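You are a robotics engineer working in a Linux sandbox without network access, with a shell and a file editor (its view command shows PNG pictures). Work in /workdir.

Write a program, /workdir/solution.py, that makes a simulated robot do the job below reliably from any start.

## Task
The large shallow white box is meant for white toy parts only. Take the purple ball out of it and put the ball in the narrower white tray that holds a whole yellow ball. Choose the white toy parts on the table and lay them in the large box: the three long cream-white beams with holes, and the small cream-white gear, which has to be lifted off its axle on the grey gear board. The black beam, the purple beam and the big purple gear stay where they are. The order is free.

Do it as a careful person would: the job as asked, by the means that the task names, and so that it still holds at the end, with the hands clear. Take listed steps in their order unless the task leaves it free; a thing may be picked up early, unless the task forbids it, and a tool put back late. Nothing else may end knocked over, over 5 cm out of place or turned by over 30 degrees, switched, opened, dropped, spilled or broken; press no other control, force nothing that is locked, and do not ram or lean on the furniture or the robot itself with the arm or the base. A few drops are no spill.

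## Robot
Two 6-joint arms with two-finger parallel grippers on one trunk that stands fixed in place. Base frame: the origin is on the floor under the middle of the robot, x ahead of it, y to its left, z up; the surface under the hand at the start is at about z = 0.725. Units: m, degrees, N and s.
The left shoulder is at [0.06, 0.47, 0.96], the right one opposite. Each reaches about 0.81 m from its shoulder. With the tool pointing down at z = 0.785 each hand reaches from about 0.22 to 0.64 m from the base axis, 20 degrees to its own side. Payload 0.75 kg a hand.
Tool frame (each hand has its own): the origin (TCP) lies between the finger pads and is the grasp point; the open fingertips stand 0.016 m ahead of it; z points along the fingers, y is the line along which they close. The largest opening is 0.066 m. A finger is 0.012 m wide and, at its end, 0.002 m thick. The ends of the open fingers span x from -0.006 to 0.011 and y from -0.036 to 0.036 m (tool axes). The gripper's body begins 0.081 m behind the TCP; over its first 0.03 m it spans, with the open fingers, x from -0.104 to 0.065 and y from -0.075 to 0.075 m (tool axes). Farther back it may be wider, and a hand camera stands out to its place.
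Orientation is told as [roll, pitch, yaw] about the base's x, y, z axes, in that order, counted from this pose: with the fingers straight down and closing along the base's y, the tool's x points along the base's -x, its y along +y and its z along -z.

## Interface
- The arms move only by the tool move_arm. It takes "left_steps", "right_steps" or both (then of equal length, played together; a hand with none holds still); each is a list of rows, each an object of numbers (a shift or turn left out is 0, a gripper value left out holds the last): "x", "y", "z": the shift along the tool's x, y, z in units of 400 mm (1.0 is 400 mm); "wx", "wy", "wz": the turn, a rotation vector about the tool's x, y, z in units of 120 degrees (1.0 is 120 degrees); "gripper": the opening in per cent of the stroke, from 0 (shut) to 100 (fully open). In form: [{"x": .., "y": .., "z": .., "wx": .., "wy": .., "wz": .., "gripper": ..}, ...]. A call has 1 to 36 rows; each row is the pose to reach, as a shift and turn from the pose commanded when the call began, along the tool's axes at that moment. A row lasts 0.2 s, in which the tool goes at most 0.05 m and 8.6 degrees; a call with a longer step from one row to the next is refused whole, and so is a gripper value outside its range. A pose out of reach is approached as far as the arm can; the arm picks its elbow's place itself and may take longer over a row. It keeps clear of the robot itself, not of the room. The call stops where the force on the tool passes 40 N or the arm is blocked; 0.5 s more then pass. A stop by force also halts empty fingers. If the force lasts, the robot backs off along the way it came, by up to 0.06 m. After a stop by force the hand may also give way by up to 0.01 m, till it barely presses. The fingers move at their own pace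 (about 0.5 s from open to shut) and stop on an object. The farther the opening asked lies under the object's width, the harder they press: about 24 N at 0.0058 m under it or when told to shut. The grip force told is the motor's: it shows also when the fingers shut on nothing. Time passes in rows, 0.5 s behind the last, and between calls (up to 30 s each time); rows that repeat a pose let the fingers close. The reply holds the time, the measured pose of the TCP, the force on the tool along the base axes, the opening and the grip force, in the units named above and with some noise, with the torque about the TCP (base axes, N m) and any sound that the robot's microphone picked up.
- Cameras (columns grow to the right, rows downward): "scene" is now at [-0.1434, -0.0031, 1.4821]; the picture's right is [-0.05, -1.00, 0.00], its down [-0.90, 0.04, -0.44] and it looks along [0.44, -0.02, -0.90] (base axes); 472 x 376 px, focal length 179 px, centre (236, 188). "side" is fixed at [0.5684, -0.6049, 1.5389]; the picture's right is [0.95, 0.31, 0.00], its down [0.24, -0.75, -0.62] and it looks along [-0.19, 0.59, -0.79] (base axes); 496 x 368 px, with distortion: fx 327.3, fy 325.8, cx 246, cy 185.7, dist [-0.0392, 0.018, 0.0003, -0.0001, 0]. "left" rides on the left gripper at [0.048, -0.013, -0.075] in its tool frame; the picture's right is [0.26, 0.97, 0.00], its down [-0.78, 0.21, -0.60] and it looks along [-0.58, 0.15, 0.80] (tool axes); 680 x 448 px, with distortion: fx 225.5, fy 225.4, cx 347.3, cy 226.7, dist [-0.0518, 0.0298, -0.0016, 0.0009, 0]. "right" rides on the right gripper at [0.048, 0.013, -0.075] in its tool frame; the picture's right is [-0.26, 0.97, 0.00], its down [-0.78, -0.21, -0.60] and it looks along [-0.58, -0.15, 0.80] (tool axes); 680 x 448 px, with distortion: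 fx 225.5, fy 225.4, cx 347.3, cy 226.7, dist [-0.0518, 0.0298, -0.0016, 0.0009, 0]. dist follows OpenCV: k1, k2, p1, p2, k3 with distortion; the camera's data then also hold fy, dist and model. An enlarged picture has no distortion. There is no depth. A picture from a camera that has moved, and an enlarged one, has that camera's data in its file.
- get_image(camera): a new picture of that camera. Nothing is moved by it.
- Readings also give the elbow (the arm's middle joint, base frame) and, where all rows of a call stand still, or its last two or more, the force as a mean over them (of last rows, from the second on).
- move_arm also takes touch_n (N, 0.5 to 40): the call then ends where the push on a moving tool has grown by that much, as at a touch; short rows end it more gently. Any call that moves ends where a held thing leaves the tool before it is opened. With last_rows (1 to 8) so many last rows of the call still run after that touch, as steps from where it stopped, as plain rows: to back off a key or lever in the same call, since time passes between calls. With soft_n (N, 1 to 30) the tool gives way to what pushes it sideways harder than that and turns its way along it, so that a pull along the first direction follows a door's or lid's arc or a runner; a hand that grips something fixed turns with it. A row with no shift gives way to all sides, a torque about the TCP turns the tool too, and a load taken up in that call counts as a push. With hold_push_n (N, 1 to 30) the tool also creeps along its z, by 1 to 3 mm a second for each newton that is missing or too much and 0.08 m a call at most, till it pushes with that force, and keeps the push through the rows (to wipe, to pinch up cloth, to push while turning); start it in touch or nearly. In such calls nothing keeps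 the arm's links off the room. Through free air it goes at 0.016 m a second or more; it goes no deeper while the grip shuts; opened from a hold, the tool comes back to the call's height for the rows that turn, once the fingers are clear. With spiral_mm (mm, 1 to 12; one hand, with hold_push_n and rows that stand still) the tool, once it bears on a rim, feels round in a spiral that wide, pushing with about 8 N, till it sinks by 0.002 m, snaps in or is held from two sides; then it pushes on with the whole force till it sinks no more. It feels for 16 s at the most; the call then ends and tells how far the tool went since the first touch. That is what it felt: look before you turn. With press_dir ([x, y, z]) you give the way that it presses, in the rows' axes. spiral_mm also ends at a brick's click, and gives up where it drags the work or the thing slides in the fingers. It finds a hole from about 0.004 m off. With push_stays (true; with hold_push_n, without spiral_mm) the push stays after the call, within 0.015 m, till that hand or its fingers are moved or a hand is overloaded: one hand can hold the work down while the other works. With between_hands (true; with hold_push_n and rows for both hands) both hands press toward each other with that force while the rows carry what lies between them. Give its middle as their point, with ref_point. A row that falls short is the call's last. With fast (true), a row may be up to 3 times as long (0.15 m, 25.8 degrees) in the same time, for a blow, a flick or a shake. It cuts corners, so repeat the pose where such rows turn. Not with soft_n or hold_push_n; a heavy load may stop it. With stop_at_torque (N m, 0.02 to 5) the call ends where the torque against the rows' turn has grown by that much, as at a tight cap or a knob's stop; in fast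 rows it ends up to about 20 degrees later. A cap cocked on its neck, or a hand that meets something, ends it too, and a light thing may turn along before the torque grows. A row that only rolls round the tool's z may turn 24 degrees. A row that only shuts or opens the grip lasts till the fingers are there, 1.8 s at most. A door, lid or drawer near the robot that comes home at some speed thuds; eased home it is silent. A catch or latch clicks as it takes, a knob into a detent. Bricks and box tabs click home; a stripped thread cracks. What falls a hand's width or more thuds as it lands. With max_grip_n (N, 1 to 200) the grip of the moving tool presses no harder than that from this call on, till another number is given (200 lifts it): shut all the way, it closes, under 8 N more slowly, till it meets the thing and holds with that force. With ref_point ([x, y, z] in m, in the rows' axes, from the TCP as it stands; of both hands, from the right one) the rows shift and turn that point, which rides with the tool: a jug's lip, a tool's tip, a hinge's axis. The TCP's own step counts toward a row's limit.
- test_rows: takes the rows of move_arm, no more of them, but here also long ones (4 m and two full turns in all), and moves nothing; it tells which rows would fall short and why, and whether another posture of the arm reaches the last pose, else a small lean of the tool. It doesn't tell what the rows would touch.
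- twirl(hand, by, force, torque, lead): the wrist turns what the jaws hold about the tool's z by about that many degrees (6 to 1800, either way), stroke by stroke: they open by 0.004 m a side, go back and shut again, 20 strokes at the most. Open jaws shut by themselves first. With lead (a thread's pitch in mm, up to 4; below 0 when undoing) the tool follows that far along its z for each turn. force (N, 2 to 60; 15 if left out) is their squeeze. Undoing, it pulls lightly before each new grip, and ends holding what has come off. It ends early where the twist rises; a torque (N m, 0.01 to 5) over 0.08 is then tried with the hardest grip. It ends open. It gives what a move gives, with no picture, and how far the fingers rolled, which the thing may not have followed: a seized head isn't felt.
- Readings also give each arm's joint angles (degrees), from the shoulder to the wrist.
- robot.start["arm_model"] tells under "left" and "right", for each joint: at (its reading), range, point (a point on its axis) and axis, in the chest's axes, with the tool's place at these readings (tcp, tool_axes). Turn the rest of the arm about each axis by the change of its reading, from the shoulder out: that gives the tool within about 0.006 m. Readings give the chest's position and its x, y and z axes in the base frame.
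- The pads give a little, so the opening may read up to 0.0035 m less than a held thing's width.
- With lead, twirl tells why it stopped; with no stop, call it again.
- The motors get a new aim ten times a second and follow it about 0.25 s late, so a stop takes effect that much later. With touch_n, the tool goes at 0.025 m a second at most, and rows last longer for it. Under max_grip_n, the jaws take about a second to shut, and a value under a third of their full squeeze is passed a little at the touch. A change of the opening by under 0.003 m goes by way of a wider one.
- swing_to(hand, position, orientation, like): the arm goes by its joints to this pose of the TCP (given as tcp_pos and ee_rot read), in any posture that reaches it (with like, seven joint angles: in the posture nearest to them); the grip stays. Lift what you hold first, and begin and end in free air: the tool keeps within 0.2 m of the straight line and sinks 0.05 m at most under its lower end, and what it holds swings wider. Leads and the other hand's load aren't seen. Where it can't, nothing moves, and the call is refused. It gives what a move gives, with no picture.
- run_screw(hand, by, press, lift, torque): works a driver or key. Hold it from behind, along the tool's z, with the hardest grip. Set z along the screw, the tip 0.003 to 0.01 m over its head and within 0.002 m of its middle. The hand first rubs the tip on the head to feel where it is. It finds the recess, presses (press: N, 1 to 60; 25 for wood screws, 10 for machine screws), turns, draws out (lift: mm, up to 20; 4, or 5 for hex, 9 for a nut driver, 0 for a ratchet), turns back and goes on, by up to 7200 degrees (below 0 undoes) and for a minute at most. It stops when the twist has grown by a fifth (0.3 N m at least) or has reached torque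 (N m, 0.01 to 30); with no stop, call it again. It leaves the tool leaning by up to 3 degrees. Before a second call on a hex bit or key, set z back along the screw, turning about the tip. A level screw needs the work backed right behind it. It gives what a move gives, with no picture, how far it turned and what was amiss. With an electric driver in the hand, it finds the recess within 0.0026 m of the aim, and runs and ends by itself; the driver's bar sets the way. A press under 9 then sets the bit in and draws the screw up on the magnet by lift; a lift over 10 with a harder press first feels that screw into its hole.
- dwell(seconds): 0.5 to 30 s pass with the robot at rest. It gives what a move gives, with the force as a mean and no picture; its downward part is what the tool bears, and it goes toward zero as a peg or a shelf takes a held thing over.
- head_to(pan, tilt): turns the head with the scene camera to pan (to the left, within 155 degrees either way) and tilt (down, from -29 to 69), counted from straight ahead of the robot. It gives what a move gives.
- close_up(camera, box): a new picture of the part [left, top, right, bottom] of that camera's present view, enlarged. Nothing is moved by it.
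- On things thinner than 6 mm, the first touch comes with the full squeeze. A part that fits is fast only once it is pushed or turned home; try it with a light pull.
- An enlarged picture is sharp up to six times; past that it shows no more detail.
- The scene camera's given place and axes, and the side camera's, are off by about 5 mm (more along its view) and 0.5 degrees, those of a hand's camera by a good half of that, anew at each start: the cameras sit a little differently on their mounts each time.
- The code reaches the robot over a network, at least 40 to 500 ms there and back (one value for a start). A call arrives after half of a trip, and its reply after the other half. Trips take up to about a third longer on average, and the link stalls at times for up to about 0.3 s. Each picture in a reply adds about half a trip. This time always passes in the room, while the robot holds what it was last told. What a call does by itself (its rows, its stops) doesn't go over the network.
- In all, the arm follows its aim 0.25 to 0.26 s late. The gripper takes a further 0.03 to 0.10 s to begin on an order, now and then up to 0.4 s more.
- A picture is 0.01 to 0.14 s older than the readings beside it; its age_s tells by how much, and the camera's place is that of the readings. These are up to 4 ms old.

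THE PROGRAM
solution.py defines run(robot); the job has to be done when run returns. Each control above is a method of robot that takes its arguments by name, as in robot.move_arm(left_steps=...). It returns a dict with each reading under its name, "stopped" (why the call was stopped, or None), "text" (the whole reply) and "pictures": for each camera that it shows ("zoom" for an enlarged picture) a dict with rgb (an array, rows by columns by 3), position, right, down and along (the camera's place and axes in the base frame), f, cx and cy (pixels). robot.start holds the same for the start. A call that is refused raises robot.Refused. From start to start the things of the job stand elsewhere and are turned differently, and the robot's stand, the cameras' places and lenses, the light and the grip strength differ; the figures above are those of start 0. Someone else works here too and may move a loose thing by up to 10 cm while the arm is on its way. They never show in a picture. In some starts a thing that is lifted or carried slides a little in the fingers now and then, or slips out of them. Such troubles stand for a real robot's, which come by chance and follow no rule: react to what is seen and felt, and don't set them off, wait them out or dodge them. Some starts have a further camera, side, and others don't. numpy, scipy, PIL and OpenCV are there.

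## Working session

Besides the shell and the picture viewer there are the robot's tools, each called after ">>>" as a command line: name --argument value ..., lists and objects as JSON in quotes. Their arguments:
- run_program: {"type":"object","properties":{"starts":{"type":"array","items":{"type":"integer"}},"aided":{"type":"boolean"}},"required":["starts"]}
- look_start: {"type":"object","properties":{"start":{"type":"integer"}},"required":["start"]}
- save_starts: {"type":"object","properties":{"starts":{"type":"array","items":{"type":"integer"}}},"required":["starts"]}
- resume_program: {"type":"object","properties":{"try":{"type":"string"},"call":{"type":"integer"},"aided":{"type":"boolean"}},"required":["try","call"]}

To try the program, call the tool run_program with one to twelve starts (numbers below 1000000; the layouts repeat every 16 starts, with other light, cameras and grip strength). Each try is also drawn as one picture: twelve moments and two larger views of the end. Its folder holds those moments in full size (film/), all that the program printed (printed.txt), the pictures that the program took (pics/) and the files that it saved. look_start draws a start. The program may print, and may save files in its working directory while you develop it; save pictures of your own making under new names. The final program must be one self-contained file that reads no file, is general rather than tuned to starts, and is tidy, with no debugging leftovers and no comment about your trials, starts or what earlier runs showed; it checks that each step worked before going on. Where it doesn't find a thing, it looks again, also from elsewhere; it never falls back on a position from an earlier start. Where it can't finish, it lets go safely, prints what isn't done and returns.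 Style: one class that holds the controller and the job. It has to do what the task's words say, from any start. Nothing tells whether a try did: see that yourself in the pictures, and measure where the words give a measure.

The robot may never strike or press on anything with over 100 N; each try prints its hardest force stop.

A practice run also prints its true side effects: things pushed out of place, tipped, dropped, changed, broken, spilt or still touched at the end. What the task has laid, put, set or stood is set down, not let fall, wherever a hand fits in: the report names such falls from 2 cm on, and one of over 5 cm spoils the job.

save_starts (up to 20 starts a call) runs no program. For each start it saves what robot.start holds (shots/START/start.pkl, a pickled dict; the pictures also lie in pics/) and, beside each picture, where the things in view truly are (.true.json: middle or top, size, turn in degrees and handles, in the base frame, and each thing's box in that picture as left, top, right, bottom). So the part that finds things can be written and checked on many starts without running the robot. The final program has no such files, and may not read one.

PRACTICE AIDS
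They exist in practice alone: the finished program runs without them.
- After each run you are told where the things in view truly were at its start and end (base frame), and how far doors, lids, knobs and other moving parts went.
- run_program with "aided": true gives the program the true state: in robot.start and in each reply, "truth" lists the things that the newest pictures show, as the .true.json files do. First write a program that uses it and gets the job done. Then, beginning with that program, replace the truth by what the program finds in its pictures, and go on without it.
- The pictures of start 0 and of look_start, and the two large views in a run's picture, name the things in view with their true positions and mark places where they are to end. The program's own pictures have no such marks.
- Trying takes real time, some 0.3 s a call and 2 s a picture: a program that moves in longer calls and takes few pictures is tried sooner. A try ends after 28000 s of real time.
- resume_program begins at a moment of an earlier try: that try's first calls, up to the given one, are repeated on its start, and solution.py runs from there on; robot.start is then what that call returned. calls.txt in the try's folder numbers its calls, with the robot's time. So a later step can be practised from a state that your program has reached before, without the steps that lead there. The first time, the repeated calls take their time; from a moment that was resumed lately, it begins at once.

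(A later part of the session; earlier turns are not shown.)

View /workdir/v/a.png

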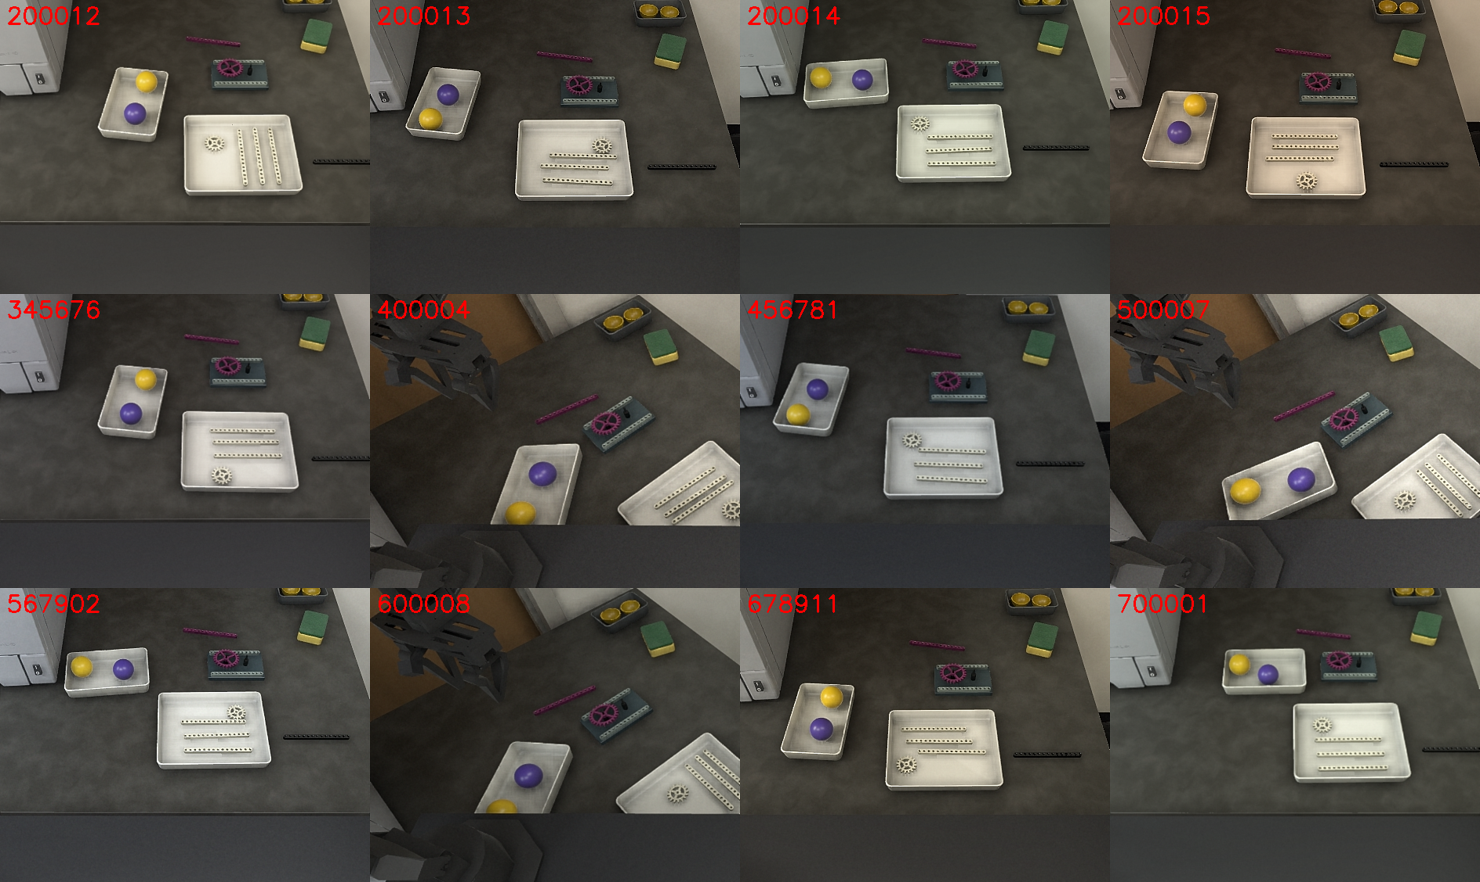

